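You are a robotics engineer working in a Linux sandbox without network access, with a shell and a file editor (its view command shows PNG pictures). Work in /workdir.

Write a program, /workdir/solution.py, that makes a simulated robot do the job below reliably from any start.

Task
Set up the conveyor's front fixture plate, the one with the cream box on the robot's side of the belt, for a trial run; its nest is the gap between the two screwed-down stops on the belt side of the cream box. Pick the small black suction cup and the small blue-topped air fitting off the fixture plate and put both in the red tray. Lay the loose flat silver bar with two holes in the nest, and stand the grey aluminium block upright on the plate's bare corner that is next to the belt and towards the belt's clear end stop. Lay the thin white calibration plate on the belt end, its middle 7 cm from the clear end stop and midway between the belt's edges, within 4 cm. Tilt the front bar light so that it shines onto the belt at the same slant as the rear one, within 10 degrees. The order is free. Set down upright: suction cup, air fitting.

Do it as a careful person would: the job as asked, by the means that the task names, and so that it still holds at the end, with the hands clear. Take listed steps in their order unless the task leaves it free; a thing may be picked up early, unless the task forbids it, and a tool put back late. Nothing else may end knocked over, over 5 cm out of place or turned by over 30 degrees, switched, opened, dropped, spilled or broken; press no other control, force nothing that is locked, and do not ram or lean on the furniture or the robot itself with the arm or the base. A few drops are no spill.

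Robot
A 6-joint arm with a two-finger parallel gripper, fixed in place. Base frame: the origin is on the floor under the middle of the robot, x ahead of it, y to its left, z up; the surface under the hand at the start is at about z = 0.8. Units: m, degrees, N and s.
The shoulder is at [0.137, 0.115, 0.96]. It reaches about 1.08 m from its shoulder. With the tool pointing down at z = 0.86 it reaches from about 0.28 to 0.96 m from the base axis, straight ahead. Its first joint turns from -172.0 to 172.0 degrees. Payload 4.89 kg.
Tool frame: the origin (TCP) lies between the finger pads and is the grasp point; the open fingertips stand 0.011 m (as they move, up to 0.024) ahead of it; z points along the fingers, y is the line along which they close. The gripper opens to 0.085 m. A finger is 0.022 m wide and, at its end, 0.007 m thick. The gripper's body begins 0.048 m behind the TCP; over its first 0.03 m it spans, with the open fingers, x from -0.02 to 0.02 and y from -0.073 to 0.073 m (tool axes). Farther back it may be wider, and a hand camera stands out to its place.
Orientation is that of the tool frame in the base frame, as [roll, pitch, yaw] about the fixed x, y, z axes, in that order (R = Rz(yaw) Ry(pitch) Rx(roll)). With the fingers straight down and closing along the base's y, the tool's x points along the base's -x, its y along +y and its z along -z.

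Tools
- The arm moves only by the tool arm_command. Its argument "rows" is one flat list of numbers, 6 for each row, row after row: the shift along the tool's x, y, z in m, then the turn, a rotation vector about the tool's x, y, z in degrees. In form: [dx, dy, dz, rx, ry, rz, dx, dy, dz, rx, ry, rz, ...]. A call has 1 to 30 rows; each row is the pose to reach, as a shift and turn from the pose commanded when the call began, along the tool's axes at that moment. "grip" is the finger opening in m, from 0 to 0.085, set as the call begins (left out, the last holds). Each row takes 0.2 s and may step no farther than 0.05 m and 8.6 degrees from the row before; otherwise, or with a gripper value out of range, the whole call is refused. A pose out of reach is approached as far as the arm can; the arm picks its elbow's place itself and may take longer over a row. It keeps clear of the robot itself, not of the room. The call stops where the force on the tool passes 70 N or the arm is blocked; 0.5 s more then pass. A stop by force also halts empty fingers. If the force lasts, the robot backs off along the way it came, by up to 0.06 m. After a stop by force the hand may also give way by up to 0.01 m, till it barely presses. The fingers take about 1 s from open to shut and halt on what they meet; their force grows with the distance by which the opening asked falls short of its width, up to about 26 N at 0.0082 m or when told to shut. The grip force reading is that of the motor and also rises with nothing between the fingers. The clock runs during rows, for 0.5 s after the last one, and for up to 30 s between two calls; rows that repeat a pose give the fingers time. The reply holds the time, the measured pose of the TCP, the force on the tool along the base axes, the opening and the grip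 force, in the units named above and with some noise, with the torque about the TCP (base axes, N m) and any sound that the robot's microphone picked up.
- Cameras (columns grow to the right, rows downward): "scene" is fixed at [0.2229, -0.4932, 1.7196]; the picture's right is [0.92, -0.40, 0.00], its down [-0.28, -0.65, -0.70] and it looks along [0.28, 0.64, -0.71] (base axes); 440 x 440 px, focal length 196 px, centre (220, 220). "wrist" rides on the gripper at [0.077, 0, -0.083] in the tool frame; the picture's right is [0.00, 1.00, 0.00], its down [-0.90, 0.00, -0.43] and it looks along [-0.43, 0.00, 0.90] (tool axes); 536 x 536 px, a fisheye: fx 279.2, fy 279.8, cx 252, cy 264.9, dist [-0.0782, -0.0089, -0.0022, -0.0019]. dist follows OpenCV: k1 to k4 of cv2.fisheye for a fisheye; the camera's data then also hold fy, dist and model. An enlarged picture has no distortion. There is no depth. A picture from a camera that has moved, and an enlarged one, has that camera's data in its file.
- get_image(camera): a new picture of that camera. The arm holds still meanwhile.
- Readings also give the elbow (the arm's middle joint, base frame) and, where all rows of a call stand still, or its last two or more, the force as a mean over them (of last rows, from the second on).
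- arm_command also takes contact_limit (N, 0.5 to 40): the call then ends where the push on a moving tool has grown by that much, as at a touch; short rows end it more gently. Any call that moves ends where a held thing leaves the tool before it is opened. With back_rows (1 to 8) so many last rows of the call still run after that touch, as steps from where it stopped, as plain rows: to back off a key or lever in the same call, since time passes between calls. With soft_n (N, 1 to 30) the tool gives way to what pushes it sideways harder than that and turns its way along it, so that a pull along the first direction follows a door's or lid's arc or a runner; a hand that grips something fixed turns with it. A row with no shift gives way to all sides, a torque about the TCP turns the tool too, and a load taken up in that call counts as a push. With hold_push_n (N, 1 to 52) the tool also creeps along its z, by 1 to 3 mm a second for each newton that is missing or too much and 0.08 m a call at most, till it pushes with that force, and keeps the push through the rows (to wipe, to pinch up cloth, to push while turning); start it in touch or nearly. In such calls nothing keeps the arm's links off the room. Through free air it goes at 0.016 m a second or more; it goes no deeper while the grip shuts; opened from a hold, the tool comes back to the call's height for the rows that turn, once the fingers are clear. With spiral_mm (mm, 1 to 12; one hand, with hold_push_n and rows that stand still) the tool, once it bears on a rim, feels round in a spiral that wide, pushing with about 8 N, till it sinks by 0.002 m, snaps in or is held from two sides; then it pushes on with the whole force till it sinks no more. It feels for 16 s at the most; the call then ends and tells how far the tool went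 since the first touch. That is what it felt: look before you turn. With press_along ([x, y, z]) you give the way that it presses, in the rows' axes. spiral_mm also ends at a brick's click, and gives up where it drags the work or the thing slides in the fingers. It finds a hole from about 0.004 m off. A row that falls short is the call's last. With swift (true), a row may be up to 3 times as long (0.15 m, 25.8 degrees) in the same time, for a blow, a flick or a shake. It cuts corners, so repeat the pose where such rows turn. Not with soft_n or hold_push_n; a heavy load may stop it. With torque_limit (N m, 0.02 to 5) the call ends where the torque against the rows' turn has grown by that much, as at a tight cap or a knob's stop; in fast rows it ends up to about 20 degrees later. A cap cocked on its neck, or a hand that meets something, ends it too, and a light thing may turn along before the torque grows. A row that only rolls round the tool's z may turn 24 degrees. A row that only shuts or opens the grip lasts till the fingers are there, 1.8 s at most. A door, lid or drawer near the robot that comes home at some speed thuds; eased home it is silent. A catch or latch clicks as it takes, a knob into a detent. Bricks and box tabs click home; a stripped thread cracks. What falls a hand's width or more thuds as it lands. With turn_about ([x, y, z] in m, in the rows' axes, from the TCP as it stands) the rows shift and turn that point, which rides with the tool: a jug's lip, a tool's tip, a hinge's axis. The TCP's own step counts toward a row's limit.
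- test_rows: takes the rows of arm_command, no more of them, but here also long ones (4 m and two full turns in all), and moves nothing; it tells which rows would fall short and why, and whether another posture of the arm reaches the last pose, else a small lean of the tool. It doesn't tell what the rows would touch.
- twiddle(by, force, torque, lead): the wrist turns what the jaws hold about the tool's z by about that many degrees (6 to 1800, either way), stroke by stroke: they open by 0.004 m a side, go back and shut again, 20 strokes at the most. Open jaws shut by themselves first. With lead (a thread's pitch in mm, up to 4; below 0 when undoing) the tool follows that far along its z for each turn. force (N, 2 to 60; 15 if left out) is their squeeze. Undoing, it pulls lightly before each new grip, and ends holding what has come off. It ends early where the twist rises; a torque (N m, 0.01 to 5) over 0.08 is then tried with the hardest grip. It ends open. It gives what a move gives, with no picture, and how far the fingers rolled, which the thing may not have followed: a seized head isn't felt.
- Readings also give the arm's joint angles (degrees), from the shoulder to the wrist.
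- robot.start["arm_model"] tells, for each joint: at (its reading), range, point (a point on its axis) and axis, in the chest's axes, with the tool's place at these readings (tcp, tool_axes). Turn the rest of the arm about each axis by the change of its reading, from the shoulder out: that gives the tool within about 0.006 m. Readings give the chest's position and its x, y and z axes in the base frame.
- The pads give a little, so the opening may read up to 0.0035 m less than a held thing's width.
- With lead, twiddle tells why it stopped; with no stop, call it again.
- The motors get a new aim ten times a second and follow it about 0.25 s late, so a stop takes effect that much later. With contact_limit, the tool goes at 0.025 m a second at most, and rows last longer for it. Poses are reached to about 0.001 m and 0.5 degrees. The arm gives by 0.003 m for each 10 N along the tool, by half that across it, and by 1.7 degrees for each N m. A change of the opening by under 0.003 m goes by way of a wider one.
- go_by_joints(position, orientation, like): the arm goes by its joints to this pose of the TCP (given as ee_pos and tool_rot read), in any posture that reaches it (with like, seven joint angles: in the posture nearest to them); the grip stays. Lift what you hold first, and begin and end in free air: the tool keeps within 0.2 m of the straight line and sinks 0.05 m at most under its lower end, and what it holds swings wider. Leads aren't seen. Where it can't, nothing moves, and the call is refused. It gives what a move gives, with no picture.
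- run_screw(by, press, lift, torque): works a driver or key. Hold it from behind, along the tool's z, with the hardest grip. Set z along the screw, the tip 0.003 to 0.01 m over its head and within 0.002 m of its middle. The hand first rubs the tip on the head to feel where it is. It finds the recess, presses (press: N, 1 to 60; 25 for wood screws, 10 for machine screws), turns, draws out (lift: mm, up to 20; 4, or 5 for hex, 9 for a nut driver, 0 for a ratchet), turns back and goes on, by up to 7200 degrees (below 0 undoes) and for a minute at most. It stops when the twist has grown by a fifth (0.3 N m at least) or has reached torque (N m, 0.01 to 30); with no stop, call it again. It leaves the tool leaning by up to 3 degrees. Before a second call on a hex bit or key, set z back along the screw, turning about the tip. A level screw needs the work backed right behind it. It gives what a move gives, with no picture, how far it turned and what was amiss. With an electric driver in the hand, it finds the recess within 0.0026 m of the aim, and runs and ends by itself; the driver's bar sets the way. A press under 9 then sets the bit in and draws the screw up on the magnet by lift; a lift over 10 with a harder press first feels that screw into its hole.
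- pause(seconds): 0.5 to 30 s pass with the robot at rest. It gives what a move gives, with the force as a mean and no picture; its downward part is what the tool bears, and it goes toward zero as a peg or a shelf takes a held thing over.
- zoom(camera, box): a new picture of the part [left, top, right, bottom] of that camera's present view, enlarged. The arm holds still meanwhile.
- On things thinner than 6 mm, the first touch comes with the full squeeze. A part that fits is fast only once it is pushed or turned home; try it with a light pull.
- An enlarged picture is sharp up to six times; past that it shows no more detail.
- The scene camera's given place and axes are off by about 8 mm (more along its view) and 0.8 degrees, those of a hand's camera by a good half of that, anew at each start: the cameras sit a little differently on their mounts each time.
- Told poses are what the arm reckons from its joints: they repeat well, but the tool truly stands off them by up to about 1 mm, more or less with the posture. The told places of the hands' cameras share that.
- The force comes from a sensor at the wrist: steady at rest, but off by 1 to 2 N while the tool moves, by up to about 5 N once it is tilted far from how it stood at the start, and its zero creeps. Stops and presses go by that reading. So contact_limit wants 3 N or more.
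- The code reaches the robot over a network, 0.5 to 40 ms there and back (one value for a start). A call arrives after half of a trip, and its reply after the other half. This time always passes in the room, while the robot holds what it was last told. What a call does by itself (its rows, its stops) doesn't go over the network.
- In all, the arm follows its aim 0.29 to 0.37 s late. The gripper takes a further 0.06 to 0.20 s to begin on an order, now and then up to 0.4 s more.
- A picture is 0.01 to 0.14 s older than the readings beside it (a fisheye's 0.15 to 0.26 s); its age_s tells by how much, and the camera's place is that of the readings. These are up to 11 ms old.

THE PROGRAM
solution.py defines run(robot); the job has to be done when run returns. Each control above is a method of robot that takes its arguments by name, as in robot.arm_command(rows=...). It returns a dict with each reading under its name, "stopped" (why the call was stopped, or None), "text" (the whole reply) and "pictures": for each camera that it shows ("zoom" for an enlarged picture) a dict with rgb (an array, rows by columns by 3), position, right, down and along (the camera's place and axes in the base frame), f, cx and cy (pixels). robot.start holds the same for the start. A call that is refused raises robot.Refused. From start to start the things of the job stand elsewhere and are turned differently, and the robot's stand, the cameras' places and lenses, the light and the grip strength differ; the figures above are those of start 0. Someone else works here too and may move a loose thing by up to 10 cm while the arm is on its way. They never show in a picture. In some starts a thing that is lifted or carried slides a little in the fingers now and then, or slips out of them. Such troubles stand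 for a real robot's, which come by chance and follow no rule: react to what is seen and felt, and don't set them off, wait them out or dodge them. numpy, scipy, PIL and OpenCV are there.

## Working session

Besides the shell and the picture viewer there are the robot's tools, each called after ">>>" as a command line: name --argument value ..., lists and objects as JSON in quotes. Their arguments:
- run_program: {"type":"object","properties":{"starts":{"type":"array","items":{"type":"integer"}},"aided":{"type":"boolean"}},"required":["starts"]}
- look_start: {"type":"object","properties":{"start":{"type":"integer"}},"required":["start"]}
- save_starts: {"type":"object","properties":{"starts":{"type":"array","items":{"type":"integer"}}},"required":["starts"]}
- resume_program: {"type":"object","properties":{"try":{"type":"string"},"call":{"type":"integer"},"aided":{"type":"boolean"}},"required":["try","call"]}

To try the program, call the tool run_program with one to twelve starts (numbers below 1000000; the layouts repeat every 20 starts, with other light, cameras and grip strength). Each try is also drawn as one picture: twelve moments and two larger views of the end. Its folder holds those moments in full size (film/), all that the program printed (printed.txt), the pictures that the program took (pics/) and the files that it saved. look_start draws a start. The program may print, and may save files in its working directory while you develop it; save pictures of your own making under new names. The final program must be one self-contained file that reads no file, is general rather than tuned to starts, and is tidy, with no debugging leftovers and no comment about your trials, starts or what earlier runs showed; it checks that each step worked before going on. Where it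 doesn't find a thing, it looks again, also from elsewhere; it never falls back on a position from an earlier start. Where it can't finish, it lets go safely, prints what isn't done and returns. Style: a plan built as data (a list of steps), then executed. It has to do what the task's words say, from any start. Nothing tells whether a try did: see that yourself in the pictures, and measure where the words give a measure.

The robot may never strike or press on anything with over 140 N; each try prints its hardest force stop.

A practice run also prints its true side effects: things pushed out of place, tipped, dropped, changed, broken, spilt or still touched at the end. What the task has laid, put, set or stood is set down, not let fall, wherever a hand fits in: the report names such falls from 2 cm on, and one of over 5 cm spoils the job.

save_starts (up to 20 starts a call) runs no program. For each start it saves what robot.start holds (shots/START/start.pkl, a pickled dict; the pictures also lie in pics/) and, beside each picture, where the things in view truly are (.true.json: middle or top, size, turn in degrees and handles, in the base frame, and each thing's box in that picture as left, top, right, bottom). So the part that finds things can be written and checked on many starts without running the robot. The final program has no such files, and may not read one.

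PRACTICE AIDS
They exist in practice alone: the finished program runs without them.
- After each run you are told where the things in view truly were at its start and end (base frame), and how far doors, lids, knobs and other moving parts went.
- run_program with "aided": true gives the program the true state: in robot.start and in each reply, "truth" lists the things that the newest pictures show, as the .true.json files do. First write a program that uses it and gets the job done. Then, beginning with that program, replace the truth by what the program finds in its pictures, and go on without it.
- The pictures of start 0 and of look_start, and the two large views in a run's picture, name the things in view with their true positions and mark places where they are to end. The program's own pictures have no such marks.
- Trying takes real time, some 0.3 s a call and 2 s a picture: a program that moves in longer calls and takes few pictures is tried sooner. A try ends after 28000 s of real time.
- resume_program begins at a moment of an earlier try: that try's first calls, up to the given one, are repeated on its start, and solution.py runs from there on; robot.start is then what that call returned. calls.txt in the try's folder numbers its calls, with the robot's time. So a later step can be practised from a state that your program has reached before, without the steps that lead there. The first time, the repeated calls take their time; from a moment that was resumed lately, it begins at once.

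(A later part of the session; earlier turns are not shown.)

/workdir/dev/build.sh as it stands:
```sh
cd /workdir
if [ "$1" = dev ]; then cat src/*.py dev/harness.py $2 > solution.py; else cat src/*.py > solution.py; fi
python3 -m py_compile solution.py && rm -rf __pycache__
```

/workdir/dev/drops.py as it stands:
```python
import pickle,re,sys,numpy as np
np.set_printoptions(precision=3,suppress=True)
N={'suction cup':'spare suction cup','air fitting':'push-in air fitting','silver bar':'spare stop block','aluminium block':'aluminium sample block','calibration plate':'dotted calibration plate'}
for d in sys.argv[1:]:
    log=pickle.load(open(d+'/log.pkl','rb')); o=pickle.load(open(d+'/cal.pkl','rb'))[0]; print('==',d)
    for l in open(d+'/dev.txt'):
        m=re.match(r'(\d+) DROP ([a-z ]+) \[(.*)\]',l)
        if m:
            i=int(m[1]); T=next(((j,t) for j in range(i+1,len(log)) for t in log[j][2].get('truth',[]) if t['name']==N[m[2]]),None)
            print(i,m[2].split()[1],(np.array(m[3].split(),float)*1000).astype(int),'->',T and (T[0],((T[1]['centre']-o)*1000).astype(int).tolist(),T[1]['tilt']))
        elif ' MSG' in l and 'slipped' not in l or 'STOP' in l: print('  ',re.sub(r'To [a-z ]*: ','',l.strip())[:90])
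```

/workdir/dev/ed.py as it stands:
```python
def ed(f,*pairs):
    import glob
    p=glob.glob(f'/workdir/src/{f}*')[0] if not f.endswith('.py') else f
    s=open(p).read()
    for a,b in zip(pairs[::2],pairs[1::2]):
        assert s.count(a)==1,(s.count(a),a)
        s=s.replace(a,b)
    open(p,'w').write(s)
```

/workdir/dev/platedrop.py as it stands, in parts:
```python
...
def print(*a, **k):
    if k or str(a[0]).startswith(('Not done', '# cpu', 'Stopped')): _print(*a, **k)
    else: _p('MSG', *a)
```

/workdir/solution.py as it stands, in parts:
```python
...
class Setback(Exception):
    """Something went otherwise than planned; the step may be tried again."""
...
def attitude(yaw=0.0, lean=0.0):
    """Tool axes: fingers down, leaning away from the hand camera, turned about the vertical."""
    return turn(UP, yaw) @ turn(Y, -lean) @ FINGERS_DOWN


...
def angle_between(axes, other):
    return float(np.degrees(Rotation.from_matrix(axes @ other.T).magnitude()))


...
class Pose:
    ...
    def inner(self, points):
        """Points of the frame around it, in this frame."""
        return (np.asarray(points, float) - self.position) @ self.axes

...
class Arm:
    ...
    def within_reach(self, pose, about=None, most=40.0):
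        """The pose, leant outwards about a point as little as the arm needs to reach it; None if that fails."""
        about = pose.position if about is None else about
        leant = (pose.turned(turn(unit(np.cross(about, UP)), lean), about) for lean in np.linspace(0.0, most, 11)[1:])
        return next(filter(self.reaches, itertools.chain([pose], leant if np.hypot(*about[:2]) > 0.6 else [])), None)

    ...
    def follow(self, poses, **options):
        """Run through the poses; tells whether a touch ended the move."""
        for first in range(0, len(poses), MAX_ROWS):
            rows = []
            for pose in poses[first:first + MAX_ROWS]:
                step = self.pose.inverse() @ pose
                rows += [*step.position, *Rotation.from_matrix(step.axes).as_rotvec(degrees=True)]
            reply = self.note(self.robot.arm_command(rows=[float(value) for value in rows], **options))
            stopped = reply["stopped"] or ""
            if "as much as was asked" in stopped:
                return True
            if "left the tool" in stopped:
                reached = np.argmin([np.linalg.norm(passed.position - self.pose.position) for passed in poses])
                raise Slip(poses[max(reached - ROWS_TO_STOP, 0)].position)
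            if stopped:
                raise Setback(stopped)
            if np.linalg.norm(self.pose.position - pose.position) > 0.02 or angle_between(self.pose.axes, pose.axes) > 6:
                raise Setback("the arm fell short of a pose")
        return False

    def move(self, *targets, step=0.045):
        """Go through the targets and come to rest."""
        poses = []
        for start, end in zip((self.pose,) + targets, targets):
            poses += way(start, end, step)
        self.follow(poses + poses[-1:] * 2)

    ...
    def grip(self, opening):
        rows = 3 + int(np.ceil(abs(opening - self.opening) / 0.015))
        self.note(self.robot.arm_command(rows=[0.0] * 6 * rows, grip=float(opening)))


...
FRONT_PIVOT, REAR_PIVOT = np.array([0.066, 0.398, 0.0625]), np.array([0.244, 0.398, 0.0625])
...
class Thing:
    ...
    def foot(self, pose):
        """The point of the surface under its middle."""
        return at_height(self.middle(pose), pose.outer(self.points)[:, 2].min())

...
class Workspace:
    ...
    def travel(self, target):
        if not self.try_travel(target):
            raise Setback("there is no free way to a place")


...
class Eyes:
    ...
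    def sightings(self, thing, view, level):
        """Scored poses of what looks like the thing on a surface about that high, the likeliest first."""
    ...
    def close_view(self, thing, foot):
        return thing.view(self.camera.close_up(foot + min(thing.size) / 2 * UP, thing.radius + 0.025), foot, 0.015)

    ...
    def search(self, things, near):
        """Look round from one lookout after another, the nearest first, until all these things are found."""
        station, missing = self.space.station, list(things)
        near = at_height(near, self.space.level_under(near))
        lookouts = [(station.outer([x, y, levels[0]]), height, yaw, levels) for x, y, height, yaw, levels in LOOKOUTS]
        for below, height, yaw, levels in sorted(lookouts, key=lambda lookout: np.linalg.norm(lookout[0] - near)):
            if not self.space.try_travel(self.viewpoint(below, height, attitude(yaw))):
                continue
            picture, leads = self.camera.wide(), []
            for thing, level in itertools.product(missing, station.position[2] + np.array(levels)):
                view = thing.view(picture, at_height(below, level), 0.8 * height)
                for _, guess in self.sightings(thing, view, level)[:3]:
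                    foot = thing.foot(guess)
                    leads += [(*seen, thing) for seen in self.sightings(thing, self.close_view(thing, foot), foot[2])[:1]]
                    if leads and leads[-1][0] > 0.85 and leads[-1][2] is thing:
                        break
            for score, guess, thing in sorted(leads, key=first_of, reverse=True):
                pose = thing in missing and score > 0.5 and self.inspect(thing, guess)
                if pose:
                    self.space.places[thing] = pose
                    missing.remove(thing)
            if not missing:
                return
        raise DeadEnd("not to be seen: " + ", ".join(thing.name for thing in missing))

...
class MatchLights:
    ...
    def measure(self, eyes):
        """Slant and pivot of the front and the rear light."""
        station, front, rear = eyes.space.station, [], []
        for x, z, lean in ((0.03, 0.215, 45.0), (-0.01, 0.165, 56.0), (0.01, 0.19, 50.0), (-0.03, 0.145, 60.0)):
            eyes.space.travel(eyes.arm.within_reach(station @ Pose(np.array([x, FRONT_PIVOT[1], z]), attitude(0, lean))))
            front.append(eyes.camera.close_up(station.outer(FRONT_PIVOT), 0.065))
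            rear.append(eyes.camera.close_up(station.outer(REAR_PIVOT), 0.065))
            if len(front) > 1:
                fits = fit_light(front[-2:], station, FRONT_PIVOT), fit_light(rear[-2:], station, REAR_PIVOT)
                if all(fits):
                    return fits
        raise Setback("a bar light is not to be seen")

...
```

>>> run_program --starts '[40,41,44,45,47,48,52,53]' --aided true

```text
start 40: the program ran to its end; ended at 590 s after 341 calls; force stops 0; side effects: target tipped; target was dropped, not set down; dotted calibration plate was let fall 29 cm into its place; picture: runs/021_start40/film.png
truly, at the start (base frame, m): reject tray top [0.405, 0.337, 0.802], turned 168.0 degrees; aluminium sample block middle [0.451, 0.008, 0.823], turned 16.0 degrees; front fixture plate corner top [0.73, -0.162, 1.05], turned -90.0 degrees; front bar light middle [0.806, 0.357, 1.113], turned to 5.0 degrees (shut 0.0, open 75.0); spare stop block middle [0.341, -0.117, 0.804], turned -93.0 degrees; front fixture nest top [0.74, -0.042, 1.052], turned -90.0 degrees; dotted calibration plate middle [0.275, -0.2, 0.802], turned -90.0 degrees; belt end top [0.886, -0.205, 1.017], turned -90.0 degrees
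truly, at the end (base frame, m): spare suction cup middle [0.744, 0.007, 1.064], turned -152.0 degrees; reject tray top [0.405, 0.337, 0.802], turned 168.0 degrees; push-in air fitting middle [0.723, -0.131, 1.06], turned 3.0 degrees; aluminium sample block middle [0.451, 0.008, 0.823], turned 16.0 degrees; front fixture plate corner top [0.73, -0.162, 1.05], turned -90.0 degrees; front bar light middle [0.806, 0.357, 1.113], turned to 5.0 degrees (shut 0.0, open 75.0); spare stop block middle [0.341, -0.117, 0.804], turned -93.0 degrees; front fixture nest top [0.74, -0.042, 1.052], turned -90.0 degrees; dotted calibration plate middle [0.561, -0.218, 0.802], turned -45.0 degrees; belt end top [0.886, -0.205, 1.017], turned -90.0 degrees
truly, parts that move: front bar light turns from 0 (shut) to 75 (open) degrees: 5 at the start, 5 to 5 on the way, 5 at the end; front fixture plate slides from 0 (shut) to 932 (open) mm: 0 at the start, 0 to 0 on the way, 0 at the end; front drag chain bend slides from 0 (shut) to 468 (open) mm: 0 at the start, 0 to 0 on the way, 0 at the end; rear board pusher slides from 0 (shut) to 92 (open) mm: 0 at the start, 0 to 0 on the way, 0 at the end; rear fixture plate slides from 0 (shut) to 932 (open) mm: 0 at the start, 0 to 0 on the way, 0 at the end; rear drag chain bend slides from 0 (shut) to 468 (open) mm: 0 at the start, 0 to 0 on the way, 0 at the end; main switch turns from 0 (shut) to 90 (open) degrees: 90 at the start, 90 to 90 on the way, 90 at the end; belt start button slides from 0 (shut) to 3 (open) mm: -0 at the start, -0 to -0 on the way, -0 at the end
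Not done: lay the calibration plate on the belt end.
# cpu 102.5 pictures 166

start 41: the program ran to its end; ended at 270 s after 164 calls; force stops 0; side effects: none; picture: runs/021_start41/film.png
truly, at the start (base frame, m): reject tray top [0.47, 0.368, 0.802], turned -155.0 degrees; aluminium sample block middle [0.381, 0.053, 0.823], turned 178.0 degrees; front fixture plate corner top [0.78, -0.112, 1.05], turned -90.0 degrees; front bar light middle [0.856, 0.407, 1.113], turned to 5.0 degrees (shut 0.0, open 75.0); spare stop block middle [0.5, -0.026, 0.804], turned -90.0 degrees; front fixture nest top [0.79, 0.008, 1.052], turned -90.0 degrees; dotted calibration plate middle [0.365, -0.121, 0.802], turned -89.0 degrees; belt end top [0.936, -0.155, 1.017], turned -90.0 degrees
truly, at the end (base frame, m): reject tray top [0.47, 0.368, 0.802], turned -155.0 degrees; aluminium sample block middle [0.381, 0.053, 0.823], turned 178.0 degrees; front fixture plate corner top [0.78, -0.112, 1.05], turned -90.0 degrees; front bar light middle [0.856, 0.407, 1.113], turned to 5.0 degrees (shut 0.0, open 75.0); spare stop block middle [0.5, -0.026, 0.804], turned -90.0 degrees; front fixture nest top [0.79, 0.008, 1.052], turned -90.0 degrees; dotted calibration plate middle [0.933, -0.145, 1.019], turned -90.0 degrees; belt end top [0.936, -0.155, 1.017], turned -90.0 degrees
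truly, parts that move: front bar light turns from 0 (shut) to 75 (open) degrees: 5 at the start, 5 to 5 on the way, 5 at the end; front fixture plate slides from 0 (shut) to 932 (open) mm: 0 at the start, 0 to 0 on the way, 0 at the end; front drag chain bend slides from 0 (shut) to 468 (open) mm: 0 at the start, 0 to 0 on the way, 0 at the end; rear board pusher slides from 0 (shut) to 92 (open) mm: 0 at the start, 0 to 0 on the way, 0 at the end; rear fixture plate slides from 0 (shut) to 932 (open) mm: 0 at the start, 0 to 0 on the way, 0 at the end; rear bar light turns from 0 (shut) to 75 (open) degrees: 42 at the start, 42 to 42 on the way, 42 at the end; main switch turns from 0 (shut) to 90 (open) degrees: 90 at the start, 90 to 90 on the way, 90 at the end; belt start button slides from 0 (shut) to 3 (open) mm: -0 at the start, -0 to -0 on the way, -0 at the end
# cpu 35.9 pictures 66

start 44: the program ran to its end; ended at 273 s after 164 calls; force stops 0; side effects: none; picture: runs/021_start44/film.png
truly, at the start (base frame, m): reject tray top [0.294, 0.126, 0.802], turned -178.0 degrees; push-in air fitting middle [0.751, -0.201, 1.06], turned -38.0 degrees; aluminium sample block middle [0.401, -0.036, 0.823], turned 84.0 degrees; front fixture plate corner top [0.73, -0.212, 1.05], turned -90.0 degrees; front bar light middle [0.806, 0.307, 1.113], turned to 5.0 degrees (shut 0.0, open 75.0); spare stop block middle [0.428, -0.197, 0.804], turned 128.0 degrees; front fixture nest top [0.74, -0.092, 1.052], turned -90.0 degrees; dotted calibration plate middle [0.306, -0.234, 0.802], turned 0.0 degrees; belt end top [0.886, -0.255, 1.017], turned -90.0 degrees
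truly, at the end (base frame, m): reject tray top [0.294, 0.126, 0.802], turned -178.0 degrees; push-in air fitting middle [0.751, -0.201, 1.06], turned -38.0 degrees; aluminium sample block middle [0.401, -0.036, 0.823], turned 84.0 degrees; front fixture plate corner top [0.73, -0.212, 1.05], turned -90.0 degrees; front bar light middle [0.806, 0.307, 1.113], turned to 5.0 degrees (shut 0.0, open 75.0); spare stop block middle [0.429, -0.196, 0.804], turned 128.0 degrees; front fixture nest top [0.74, -0.092, 1.052], turned -90.0 degrees; dotted calibration plate middle [0.885, -0.245, 1.019], turned -90.0 degrees; belt end top [0.886, -0.255, 1.017], turned -90.0 degrees
truly, parts that move: front bar light turns from 0 (shut) to 75 (open) degrees: 5 at the start, 5 to 5 on the way, 5 at the end; front fixture plate slides from 0 (shut) to 932 (open) mm: 0 at the start, 0 to 0 on the way, 0 at the end; front drag chain bend slides from 0 (shut) to 468 (open) mm: 0 at the start, 0 to 0 on the way, 0 at the end; rear board pusher slides from 0 (shut) to 92 (open) mm: 0 at the start, 0 to 0 on the way, 0 at the end; rear fixture plate slides from 0 (shut) to 932 (open) mm: 0 at the start, 0 to 0 on the way, 0 at the end; main switch turns from 0 (shut) to 90 (open) degrees: 90 at the start, 90 to 90 on the way, 90 at the end; belt start button slides from 0 (shut) to 3 (open) mm: -0 at the start, -0 to -0 on the way, -0 at the end; belt stop button slides from 0 (shut) to 3 (open) mm: -0 at the start, -0 to -0 on the way, -0 at the end
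# cpu 35.2 pictures 67

start 45: the program ran to its end; ended at 376 s after 205 calls; force stops 0; side effects: target on the floor; target was dropped, not set down; picture: runs/021_start45/film.png
truly, at the start (base frame, m): reject tray top [0.27, 0.188, 0.802], turned 115.0 degrees; push-in air fitting middle [0.706, -0.245, 1.06], turned 154.0 degrees; aluminium sample block middle [0.392, -0.064, 0.823], turned 67.0 degrees; front fixture plate corner top [0.73, -0.262, 1.05], turned -90.0 degrees; front bar light middle [0.806, 0.257, 1.113], turned to 5.0 degrees (shut 0.0, open 75.0); spare stop block middle [0.371, -0.167, 0.804], turned -67.0 degrees; front fixture nest top [0.74, -0.142, 1.052], turned -90.0 degrees; dotted calibration plate middle [0.288, -0.249, 0.802], turned -91.0 degrees; belt end top [0.886, -0.305, 1.017], turned -90.0 degrees
truly, at the end (base frame, m): reject tray top [0.27, 0.188, 0.802], turned 115.0 degrees; push-in air fitting middle [0.706, -0.245, 1.06], turned 154.0 degrees; aluminium sample block middle [0.392, -0.064, 0.823], turned 67.0 degrees; front fixture plate corner top [0.73, -0.262, 1.05], turned -90.0 degrees; front bar light middle [0.806, 0.257, 1.113], turned to 5.0 degrees (shut 0.0, open 75.0); spare stop block middle [0.371, -0.167, 0.804], turned -67.0 degrees; front fixture nest top [0.74, -0.142, 1.052], turned -90.0 degrees; dotted calibration plate middle [-0.005, -0.347, 0.002], turned -149.0 degrees; belt end top [0.886, -0.305, 1.017], turned -90.0 degrees
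truly, parts that move: front bar light turns from 0 (shut) to 75 (open) degrees: 5 at the start, 5 to 5 on the way, 5 at the end; front fixture plate slides from 0 (shut) to 932 (open) mm: 0 at the start, 0 to 0 on the way, -0 at the end; front drag chain bend slides from 0 (shut) to 468 (open) mm: 0 at the start, 0 to 0 on the way, -0 at the end; rear board pusher slides from 0 (shut) to 92 (open) mm: 0 at the start, 0 to 0 on the way, 0 at the end; rear fixture plate slides from 0 (shut) to 932 (open) mm: 0 at the start, 0 to 0 on the way, 0 at the end; main switch turns from 0 (shut) to 90 (open) degrees: 90 at the start, 90 to 90 on the way, 90 at the end; belt start button slides from 0 (shut) to 3 (open) mm: -0 at the start, -0 to -0 on the way, -0 at the end; belt stop button slides from 0 (shut) to 3 (open) mm: -0 at the start, -0 to -0 on the way, -0 at the end
Not done: lay the calibration plate on the belt end.
# cpu 73.8 pictures 107

start 47: the program ran to its end; ended at 421 s after 259 calls; force stops 0; side effects: none; picture: runs/021_start47/film.png
truly, at the start (base frame, m): reject tray top [0.345, 0.215, 0.802], turned 113.0 degrees; push-in air fitting middle [0.72, -0.18, 1.06], turned -28.0 degrees; aluminium sample block middle [0.41, -0.005, 0.823], turned 155.0 degrees; front fixture plate corner top [0.73, -0.212, 1.05], turned -90.0 degrees; front bar light middle [0.806, 0.307, 1.113], turned to 5.0 degrees (shut 0.0, open 75.0); spare stop block middle [0.374, -0.144, 0.804], turned 5.0 degrees; front fixture nest top [0.74, -0.092, 1.052], turned -90.0 degrees; dotted calibration plate middle [0.337, -0.256, 0.802], turned -179.0 degrees; belt end top [0.886, -0.255, 1.017], turned -90.0 degrees
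truly, at the end (base frame, m): reject tray top [0.345, 0.215, 0.802], turned 113.0 degrees; push-in air fitting middle [0.721, -0.181, 1.06], turned -28.0 degrees; aluminium sample block middle [0.41, -0.005, 0.823], turned 155.0 degrees; front fixture plate corner top [0.73, -0.212, 1.05], turned -90.0 degrees; front bar light middle [0.806, 0.307, 1.113], turned to 5.0 degrees (shut 0.0, open 75.0); spare stop block middle [0.374, -0.145, 0.804], turned 4.0 degrees; front fixture nest top [0.74, -0.092, 1.052], turned -90.0 degrees; dotted calibration plate middle [0.884, -0.246, 1.019], turned 90.0 degrees; belt end top [0.886, -0.255, 1.017], turned -90.0 degrees
truly, parts that move: front bar light turns from 0 (shut) to 75 (open) degrees: 5 at the start, 5 to 5 on the way, 5 at the end; front fixture plate slides from 0 (shut) to 932 (open) mm: 0 at the start, 0 to 0 on the way, -0 at the end; front drag chain bend slides from 0 (shut) to 468 (open) mm: 0 at the start, 0 to 0 on the way, -0 at the end; rear board pusher slides from 0 (shut) to 92 (open) mm: 0 at the start, 0 to 0 on the way, 0 at the end; rear fixture plate slides from 0 (shut) to 932 (open) mm: 0 at the start, 0 to 0 on the way, 0 at the end; rear drag chain bend slides from 0 (shut) to 468 (open) mm: 0 at the start, 0 to 0 on the way, 0 at the end; front board pusher slides from 0 (shut) to 92 (open) mm: 0 at the start, 0 to 0 on the way, 0 at the end; main switch turns from 0 (shut) to 90 (open) degrees: 90 at the start, 90 to 90 on the way, 90 at the end
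# cpu 61.6 pictures 107

start 48: the program ran to its end; ended at 379 s after 229 calls; force stops 0; side effects: target tipped; target was dropped, not set down; dotted calibration plate was let fall 31 cm into its place; picture: runs/021_start48/film.png
truly, at the start (base frame, m): reject tray top [0.311, 0.39, 0.802], turned -90.0 degrees; aluminium sample block middle [0.34, 0.065, 0.823], turned -10.0 degrees; front fixture plate corner top [0.78, -0.112, 1.05], turned -90.0 degrees; front bar light middle [0.856, 0.407, 1.113], turned to 5.0 degrees (shut 0.0, open 75.0); spare stop block middle [0.494, -0.052, 0.804], turned 54.0 degrees; front fixture nest top [0.79, 0.008, 1.052], turned -90.0 degrees; dotted calibration plate middle [0.325, -0.15, 0.802], turned -90.0 degrees; belt end top [0.936, -0.155, 1.017], turned -90.0 degrees
truly, at the end (base frame, m): reject tray top [0.311, 0.39, 0.802], turned -90.0 degrees; aluminium sample block middle [0.34, 0.065, 0.823], turned -10.0 degrees; front fixture plate corner top [0.78, -0.112, 1.05], turned -90.0 degrees; front bar light middle [0.856, 0.407, 1.113], turned to 5.0 degrees (shut 0.0, open 75.0); spare stop block middle [0.549, -0.014, 0.804], turned 41.0 degrees; front fixture nest top [0.79, 0.008, 1.052], turned -90.0 degrees; dotted calibration plate middle [0.765, -0.247, 0.802], turned -110.0 degrees; belt end top [0.936, -0.155, 1.017], turned -90.0 degrees
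truly, parts that move: front bar light turns from 0 (shut) to 75 (open) degrees: 5 at the start, 5 to 5 on the way, 5 at the end; front fixture plate slides from 0 (shut) to 932 (open) mm: 0 at the start, 0 to 0 on the way, 0 at the end; front drag chain bend slides from 0 (shut) to 468 (open) mm: 0 at the start, 0 to 0 on the way, 0 at the end; rear board pusher slides from 0 (shut) to 92 (open) mm: 0 at the start, 0 to 0 on the way, 0 at the end; rear fixture plate slides from 0 (shut) to 932 (open) mm: 0 at the start, 0 to 0 on the way, 0 at the end; main switch turns from 0 (shut) to 90 (open) degrees: 90 at the start, 90 to 90 on the way, 90 at the end; belt start button slides from 0 (shut) to 3 (open) mm: -0 at the start, -0 to -0 on the way, -0 at the end; belt speed dial turns from -60 (shut) to 60 (open) degrees: 0 at the start, 0 to 0 on the way, 0 at the end
Not done: lay the calibration plate on the belt end.
# cpu 80.7 pictures 119

start 52: the program ran to its end; ended at 367 s after 198 calls; force stops 0; side effects: target was dropped, not set down; picture: runs/021_start52/film.png
truly, at the start (base frame, m): reject tray top [0.343, 0.21, 0.802], turned -148.0 degrees; push-in air fitting middle [0.722, -0.142, 1.06], turned 55.0 degrees; aluminium sample block middle [0.341, 0.019, 0.823], turned -168.0 degrees; front fixture plate corner top [0.73, -0.162, 1.05], turned -90.0 degrees; front bar light middle [0.806, 0.357, 1.113], turned to 5.0 degrees (shut 0.0, open 75.0); spare stop block middle [0.371, -0.135, 0.804], turned 33.0 degrees; front fixture nest top [0.74, -0.042, 1.052], turned -90.0 degrees; dotted calibration plate middle [0.274, -0.182, 0.802], turned 91.0 degrees; belt end top [0.886, -0.205, 1.017], turned -90.0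 degrees; front fixture plate middle [0.69, -0.051, 1.0], slid to 0.0 (shut 0.0, open 0.932)
truly, at the end (base frame, m): reject tray top [0.343, 0.21, 0.802], turned -148.0 degrees; push-in air fitting middle [0.722, -0.142, 1.06], turned 55.0 degrees; aluminium sample block middle [0.341, 0.019, 0.823], turned -168.0 degrees; front fixture plate corner top [0.73, -0.162, 1.05], turned -90.0 degrees; front bar light middle [0.806, 0.357, 1.113], turned to 5.0 degrees (shut 0.0, open 75.0); spare stop block middle [0.371, -0.135, 0.804], turned 34.0 degrees; front fixture nest top [0.74, -0.042, 1.052], turned -90.0 degrees; dotted calibration plate middle [1.211, -0.382, 0.802], turned -179.0 degrees; belt end top [0.886, -0.205, 1.017], turned -90.0 degrees; front fixture plate middle [0.69, -0.051, 1.0], slid to 0.0 (shut 0.0, open 0.932)
truly, parts that move: front bar light turns from 0 (shut) to 75 (open) degrees: 5 at the start, 5 to 5 on the way, 5 at the end; front fixture plate slides from 0 (shut) to 932 (open) mm: 0 at the start, 0 to 0 on the way, 0 at the end; front drag chain bend slides from 0 (shut) to 468 (open) mm: 0 at the start, 0 to 0 on the way, 0 at the end; rear board pusher slides from 0 (shut) to 92 (open) mm: 0 at the start, 0 to 0 on the way, 0 at the end; rear fixture plate slides from 0 (shut) to 932 (open) mm: 0 at the start, 0 to 0 on the way, 0 at the end; rear drag chain bend slides from 0 (shut) to 468 (open) mm: 0 at the start, 0 to 0 on the way, 0 at the end; main switch turns from 0 (shut) to 90 (open) degrees: 90 at the start, 90 to 90 on the way, 90 at the end; belt start button slides from 0 (shut) to 3 (open) mm: -0 at the start, -0 to -0 on the way, -0 at the end
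Not done: lay the calibration plate on the belt end.
# cpu 72.8 pictures 103

start 53: the program ran to its end; ended at 688 s after 396 calls; force stops 0; side effects: target tipped; picture: runs/021_start53/film.png
truly, at the start (base frame, m): reject tray top [0.291, 0.244, 0.802], turned -46.0 degrees; aluminium sample block middle [0.462, -0.082, 0.823], turned 178.0 degrees; front fixture plate corner top [0.73, -0.212, 1.05], turned -90.0 degrees; front bar light middle [0.806, 0.307, 1.113], turned to 5.0 degrees (shut 0.0, open 75.0); spare stop block middle [0.447, -0.199, 0.804], turned -64.0 degrees; dotted calibration plate middle [0.275, -0.25, 0.802], turned -90.0 degrees; belt end top [0.886, -0.255, 1.017], turned -90.0 degrees
truly, at the end (base frame, m): reject tray top [0.291, 0.244, 0.802], turned -46.0 degrees; aluminium sample block middle [0.462, -0.082, 0.823], turned 178.0 degrees; front fixture plate corner top [0.73, -0.212, 1.05], turned -90.0 degrees; front bar light middle [0.806, 0.307, 1.113], turned to 5.0 degrees (shut 0.0, open 75.0); dotted calibration plate middle [0.468, -0.208, 0.809], turned 69.0 degrees; belt end top [0.886, -0.255, 1.017], turned -90.0 degrees
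truly, parts that move: front bar light turns from 0 (shut) to 75 (open) degrees: 5 at the start, 5 to 5 on the way, 5 at the end; front fixture plate slides from 0 (shut) to 932 (open) mm: 0 at the start, 0 to 0 on the way, 0 at the end; front drag chain bend slides from 0 (shut) to 468 (open) mm: 0 at the start, 0 to 0 on the way, 0 at the end; rear board pusher slides from 0 (shut) to 92 (open) mm: 0 at the start, 0 to 0 on the way, 0 at the end; rear fixture plate slides from 0 (shut) to 932 (open) mm: 0 at the start, 0 to 0 on the way, 0 at the end; rear drag chain bend slides from 0 (shut) to 468 (open) mm: 0 at the start, 0 to 0 on the way, 0 at the end; front board pusher slides from 0 (shut) to 92 (open) mm: 0 at the start, 0 to 0 on the way, 0 at the end; main switch turns from 0 (shut) to 90 (open) degrees: 90 at the start, 90 to 90 on the way, 90 at the end
Not done: lay the calibration plate on the belt end.
# cpu 140.1 pictures 214
```

```bash
cd /workdir; python3 dev/drops.py runs/021*
```

```text
== runs/021_start40
75 plate [-424  -96 -204] -> (76, [-425, -96, -241], 10)
   86 MSG the calibration plate no longer shows where it was.
101 plate [-167  -94   96] -> (102, [-266, -156, -247], 180)
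   120 MSG the calibration plate no longer shows where it was.
140 plate [-426  -42 -204] -> (141, [-425, -41, -242], 174)
158 plate [-166 -134   65] -> (159, [-179, -176, -247], 180)
   193 MSG the calibration plate no longer shows where it was.
   262 MSG not to be seen: calibration plate.
== runs/021_start41
76 plate [-249  -33 -205] -> (77, [-251, -33, -241], 6)
94 plate [-126 -135   70] -> (95, [-116, -140, 2], 0)
113 plate [-117 -140   45] -> (114, [-109, -139, 2], 0)
132 plate [-110 -139   46] -> (133, [-110, -140, 2], 0)
== runs/021_start44
75 plate [-298  -91 -204] -> (76, [-297, -92, -239], 0)
94 plate [-126 -136   67] -> (95, [-126, -136, 2], 0)
113 plate [-126 -137   68] -> (114, [-128, -139, 2], 0)
132 plate [-129 -139   79] -> (133, [-119, -139, 2], 0)
== runs/021_start45
79 plate [-360  -52 -206] -> (80, [-359, -50, -242], 6)
97 plate [-210 -133   71] -> (98, [-746, -205, -1048], 0)
   147 MSG not to be seen: calibration plate.
== runs/021_start47
75 plate [-347  -42 -204] -> (76, [-346, -41, -240], 6)
93 plate [ -43 -148   84] -> (94, [-304, -357, -247], 0)
160 plate [-411  -63 -204] -> (161, [-396, -67, -241], 6)
   171 MSG the calibration plate no longer shows where it was.
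   179 MSG the calibration plate no longer shows where it was.
194 plate [-211 -131   74] -> (195, [-175, -87, -247], 0)
227 plate [-127 -132   77] -> (228, [-117, -148, 2], 0)
== runs/021_start48
78 plate [-292  -34 -204] -> (79, [-294, -31, -244], 6)
   90 MSG a finger met something on the way to the calibration plate.
105 plate [ -55 -137   92] -> (106, [-25, -253, -248], 180)
   164 MSG not to be seen: calibration plate.
== runs/021_start52
76 plate [-400  -90 -205] -> (77, [-401, -96, -242], 8)
95 plate [ -42 -137   94] -> (96, [469, -340, -247], 0)
   149 MSG not to be seen: calibration plate.
== runs/021_start53
74 plate [-257  -85 -203] -> (75, [-257, -84, -243], 8)
93 plate [-168 -158   85] -> (94, [-461, -559, -248], 180)
188 plate [-273 -118 -206] -> (189, [-273, -117, -241], 173)
   293 MSG not to be seen: calibration plate.
```

```bash
cd /workdir
sed -n 45,150p src/40_station.py; sh dev/build.sh; python3 -m pyflakes solution.py 2>&1 | head; python3 - <<'E'
import re
s=open('/workdir/solution.py').read()
names=set(re.findall(r'def (\w+)',s))|set(re.findall(r'\b([A-Z][A-Z_]{2,})\b',s))|set(re.findall(r'class (\w+)',s))
print([n for n in names if len(re.findall(r'\b'+n+r'\b',s))<2])
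print(max(map(len,s.split('\n'))),[i for i,l in enumerate(s.split('\n'),1) if len(l)>120])
E
```

```text
    """The four black screws of the cream box, where their rays meet the level of the centre."""
    view = TopView(picture, centre, half, pixel)
    grey = cv2.GaussianBlur(view.rgb.mean(axis=2), (0, 0), 1.0)
    ground = cv2.morphologyEx(grey, cv2.MORPH_CLOSE, view.disc(0.014))
    spots = []
    for middle, area, outline in view.patches(grey < 0.68 * ground):
        radius = np.sqrt(area / np.pi)
        if 0.0018 < radius < 0.005 and np.linalg.norm(outline - middle[:2], axis=1).max() < 1.4 * radius:
            spots.append(complex(*middle[:2]))
    spots = np.array(spots)
    pattern = LID_SCREWS[:, 0] + 1j * LID_SCREWS[:, 1]
    matches = []
    for first, last in itertools.permutations(spots, 2):
        factor = (last - first) / (pattern[-1] - pattern[0])
        if 0.75 < abs(factor) < 1.3 and factor.real > 0:
            misses = np.abs(first + factor * (pattern - pattern[0])[:, None] - spots)
            if misses.min(axis=1).max() < 0.0025:
                matches.append(spots[misses.argmin(axis=1)])
    for match in sorted(matches, key=lambda screws: abs(screws.mean())):
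        screws = np.c_[match.real, match.imag, np.full(4, centre[2])]
        shares = np.linspace(0.15, 0.85, 8)[:, None, None]
        lid = picture.colours(screws + shares * (screws.mean(axis=0) - screws)).mean(axis=-1)
        if lid.min() > max(60.0, 0.75 * lid.max()):
            return screws
    return None


def fit_station(sightings):
    """The station's frame and the error of the camera's mount, from (picture, lid screws) pairs."""
    pixels = [picture.project(screws) for picture, screws in sightings]
    screws = sightings[-1][1]
    yaw = heading(screws[2] - screws[0])

    def misses(values):
        points = Pose(values[:3], turn(UP, values[3])).outer(LID_SCREWS)
        offsets = values[10:].reshape(-1, 3)
        terms = [values[4:7] / 0.005, values[7:10] / 0.5, offsets.ravel() / 0.0003]
        for (picture, _), seen, offset in zip(sightings, pixels, offsets):
            picture.correct(values[4:10])
            terms.append((picture.project(points + offset) - seen).ravel() / 0.3)
        return np.concatenate(terms)

    guess = np.r_[screws[0] - turn(UP, yaw) @ LID_SCREWS[0], yaw, np.zeros(6 + 3 * len(sightings))]
    fit = least_squares(misses, guess, x_scale="jac", loss="soft_l1", f_scale=2.0)
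    return Pose(fit.x[:3], turn(UP, fit.x[3])), fit.x[4:10]


def fit_belt_end(picture, station):
    """The point where the middle line of the dark belt meets the end stop."""
    offsets = np.arange(0.0, 0.14, 0.0005)
    inside = np.array([BELT_MIDDLE, END_STOP + 0.07, BELT_TOP])

    def edge(way, along):
        points = inside + offsets[:, None, None] * way + np.linspace(-0.04, 0.04, 41)[:, None] * along
        profile = np.median(picture.colours(station.outer(points)).mean(axis=-1), axis=1)
        return offsets[np.argmax(profile > 1.5 * np.median(profile[:80]) + 25.0)]

    near, far, stop = edge(-X, Y), edge(X, Y), edge(-Y, X)
    if abs(near + far - BELT_WIDTH) > 0.015 or stop < 0.04:
        return None
    return station.outer(inside + [(far - near) / 2, -stop, 0.0])


def light_marks(picture, curtain):
    """How much each level line of a curtain of points looks like an edge, a groove, and where a glow begins."""
    grey = ndimage.uniform_filter1d(picture.colours(curtain).mean(axis=-1), 5, axis=1)
    shade = np.log(grey + 10.0)
    smooth = ndimage.grey_closing(shade, (17, 1))
    grooves = np.median(smooth - shade, axis=1)
    edges = np.median(np.abs(ndimage.gaussian_filter1d(smooth, 3.0, axis=0, order=1)), axis=1)
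    glow = np.median(grey, axis=1) > 0.9 * max(grey.max(), 200.0)
    rise = ndimage.gaussian_filter1d(glow.astype(float), 4.0, order=1) * 4.0 * np.sqrt(2 * np.pi)
    return (edges / (ndimage.maximum_filter1d(edges, 21) + 0.01),
            grooves / (ndimage.maximum_filter1d(grooves, 15) + 0.15), rise)


def fit_light(pictures, station, pivot):
    """A bar light's slant towards the belt and its pivot, from its edges, grooved back and glowing face."""
    shifts = np.arange(-0.007, 0.0071, 0.00035)
    slant, shift_x, shift_z = np.meshgrid(np.arange(0.0, 80.0), shifts, shifts, indexing="ij")
    rotor = np.exp(1j * np.radians(np.sign(BELT_MIDDLE - pivot[0]) * slant))
    heights = np.arange(-0.06, 0.06, 0.0002)
    curtain = station.outer(pivot + heights[:, None, None] * UP + np.linspace(-0.06, 0.06, 121)[:, None] * Y)

    def point(across, back):
        return shift_x + 1j * shift_z + rotor * complex(across * LIGHT_WIDTH, back * LIGHT_DEPTH) / 2

    corners = [point(-1, -1), point(1, -1), point(1, 1), point(-1, 1)]
    score = np.zeros(slant.shape)
    for picture in pictures:
        eye = complex(*(station.inner(picture.camera.position) - pivot)[::2])
        edges, grooves, rise = light_marks(picture, curtain)

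        def mark(marks, where):
            return np.interp(eye.imag - eye.real * (where - eye).imag / (where - eye).real, heights, marks)

        facing = [((eye - a) / (b - a)).imag < 0 for a, b in zip(corners, corners[1:] + corners[:1])]
        score += sum(mark(edges, corners[i]) * (facing[i] | facing[i - 1]) for i in range(4)) / 3
        score += sum(mark(grooves, point(across, 1)) for across in LIGHT_GROOVES) / 5 * facing[2]
        score += (mark(rise, corners[1]) - mark(rise, corners[0])) / 2 * facing[0]
    best = np.unravel_index(np.argmax(score - 3000.0 * (shift_x ** 2 + shift_z ** 2)), score.shape)
    if score[best] < 0.75 * len(pictures):
        return None
    return float(slant[best]), station.outer(pivot + [shift_x[best], 0.0, shift_z[best]])


python3.13: No module named pyflakes
['MORPH_TOPHAT', 'CHAIN_APPROX_NONE', 'WARP_INVERSE_MAP', 'BORDER_REPLICATE', 'RETR_EXTERNAL', '__matmul__', 'TCP', 'MORPH_ELLIPSE', 'MORPH_CLOSE']
122 [296, 1245, 1632]
```

```bash
cd /workdir && sed -n '296p;1245p;1632p' solution.py; cat > /tmp/e.py <<'E'
exec(open('dev/ed.py').read())
ed('20', '''            if np.linalg.norm(self.pose.position - pose.position) > 0.02 or angle_between(self.pose.axes, pose.axes) > 6:
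''', '''            if np.linalg.norm(self.pose.inner(pose.position)) > 0.02 or angle_between(self.pose.axes, pose.axes) > 6:
''', '''        """Go through the targets and come to rest."""
''', '''        """Go through the targets and come to rest."""
        if not all(targets):
            raise Setback("a pose is out of reach")
''')
ed('60', '''                    leads += [(*seen, thing) for seen in self.sightings(thing, self.close_view(thing, foot), foot[2])[:1]]
                    if leads and leads[-1][0] > 0.85 and leads[-1][2] is thing:
''', '''                    closer = self.sightings(thing, self.close_view(thing, foot), foot[2])[:1]
                    leads += [(score, pose, thing) for score, pose in closer]
                    if any(score > 0.85 for score, _ in closer):
''')
ed('70', '''            eyes.space.travel(eyes.arm.within_reach(station @ Pose(np.array([x, FRONT_PIVOT[1], z]), attitude(0, lean))))
''', '''            lookout = station @ Pose(np.array([x, FRONT_PIVOT[1], z]), attitude(0, lean))
            eyes.space.travel(eyes.arm.within_reach(lookout))
''')
E
python3 /tmp/e.py; sh dev/build.sh; cp solution.py dev/clean_a.py; wc -l solution.py
```

```text
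            if np.linalg.norm(self.pose.position - pose.position) > 0.02 or angle_between(self.pose.axes, pose.axes) > 6:
                    leads += [(*seen, thing) for seen in self.sightings(thing, self.close_view(thing, foot), foot[2])[:1]]
            eyes.space.travel(eyes.arm.within_reach(station @ Pose(np.array([x, FRONT_PIVOT[1], z]), attitude(0, lean))))
1738 solution.py
```

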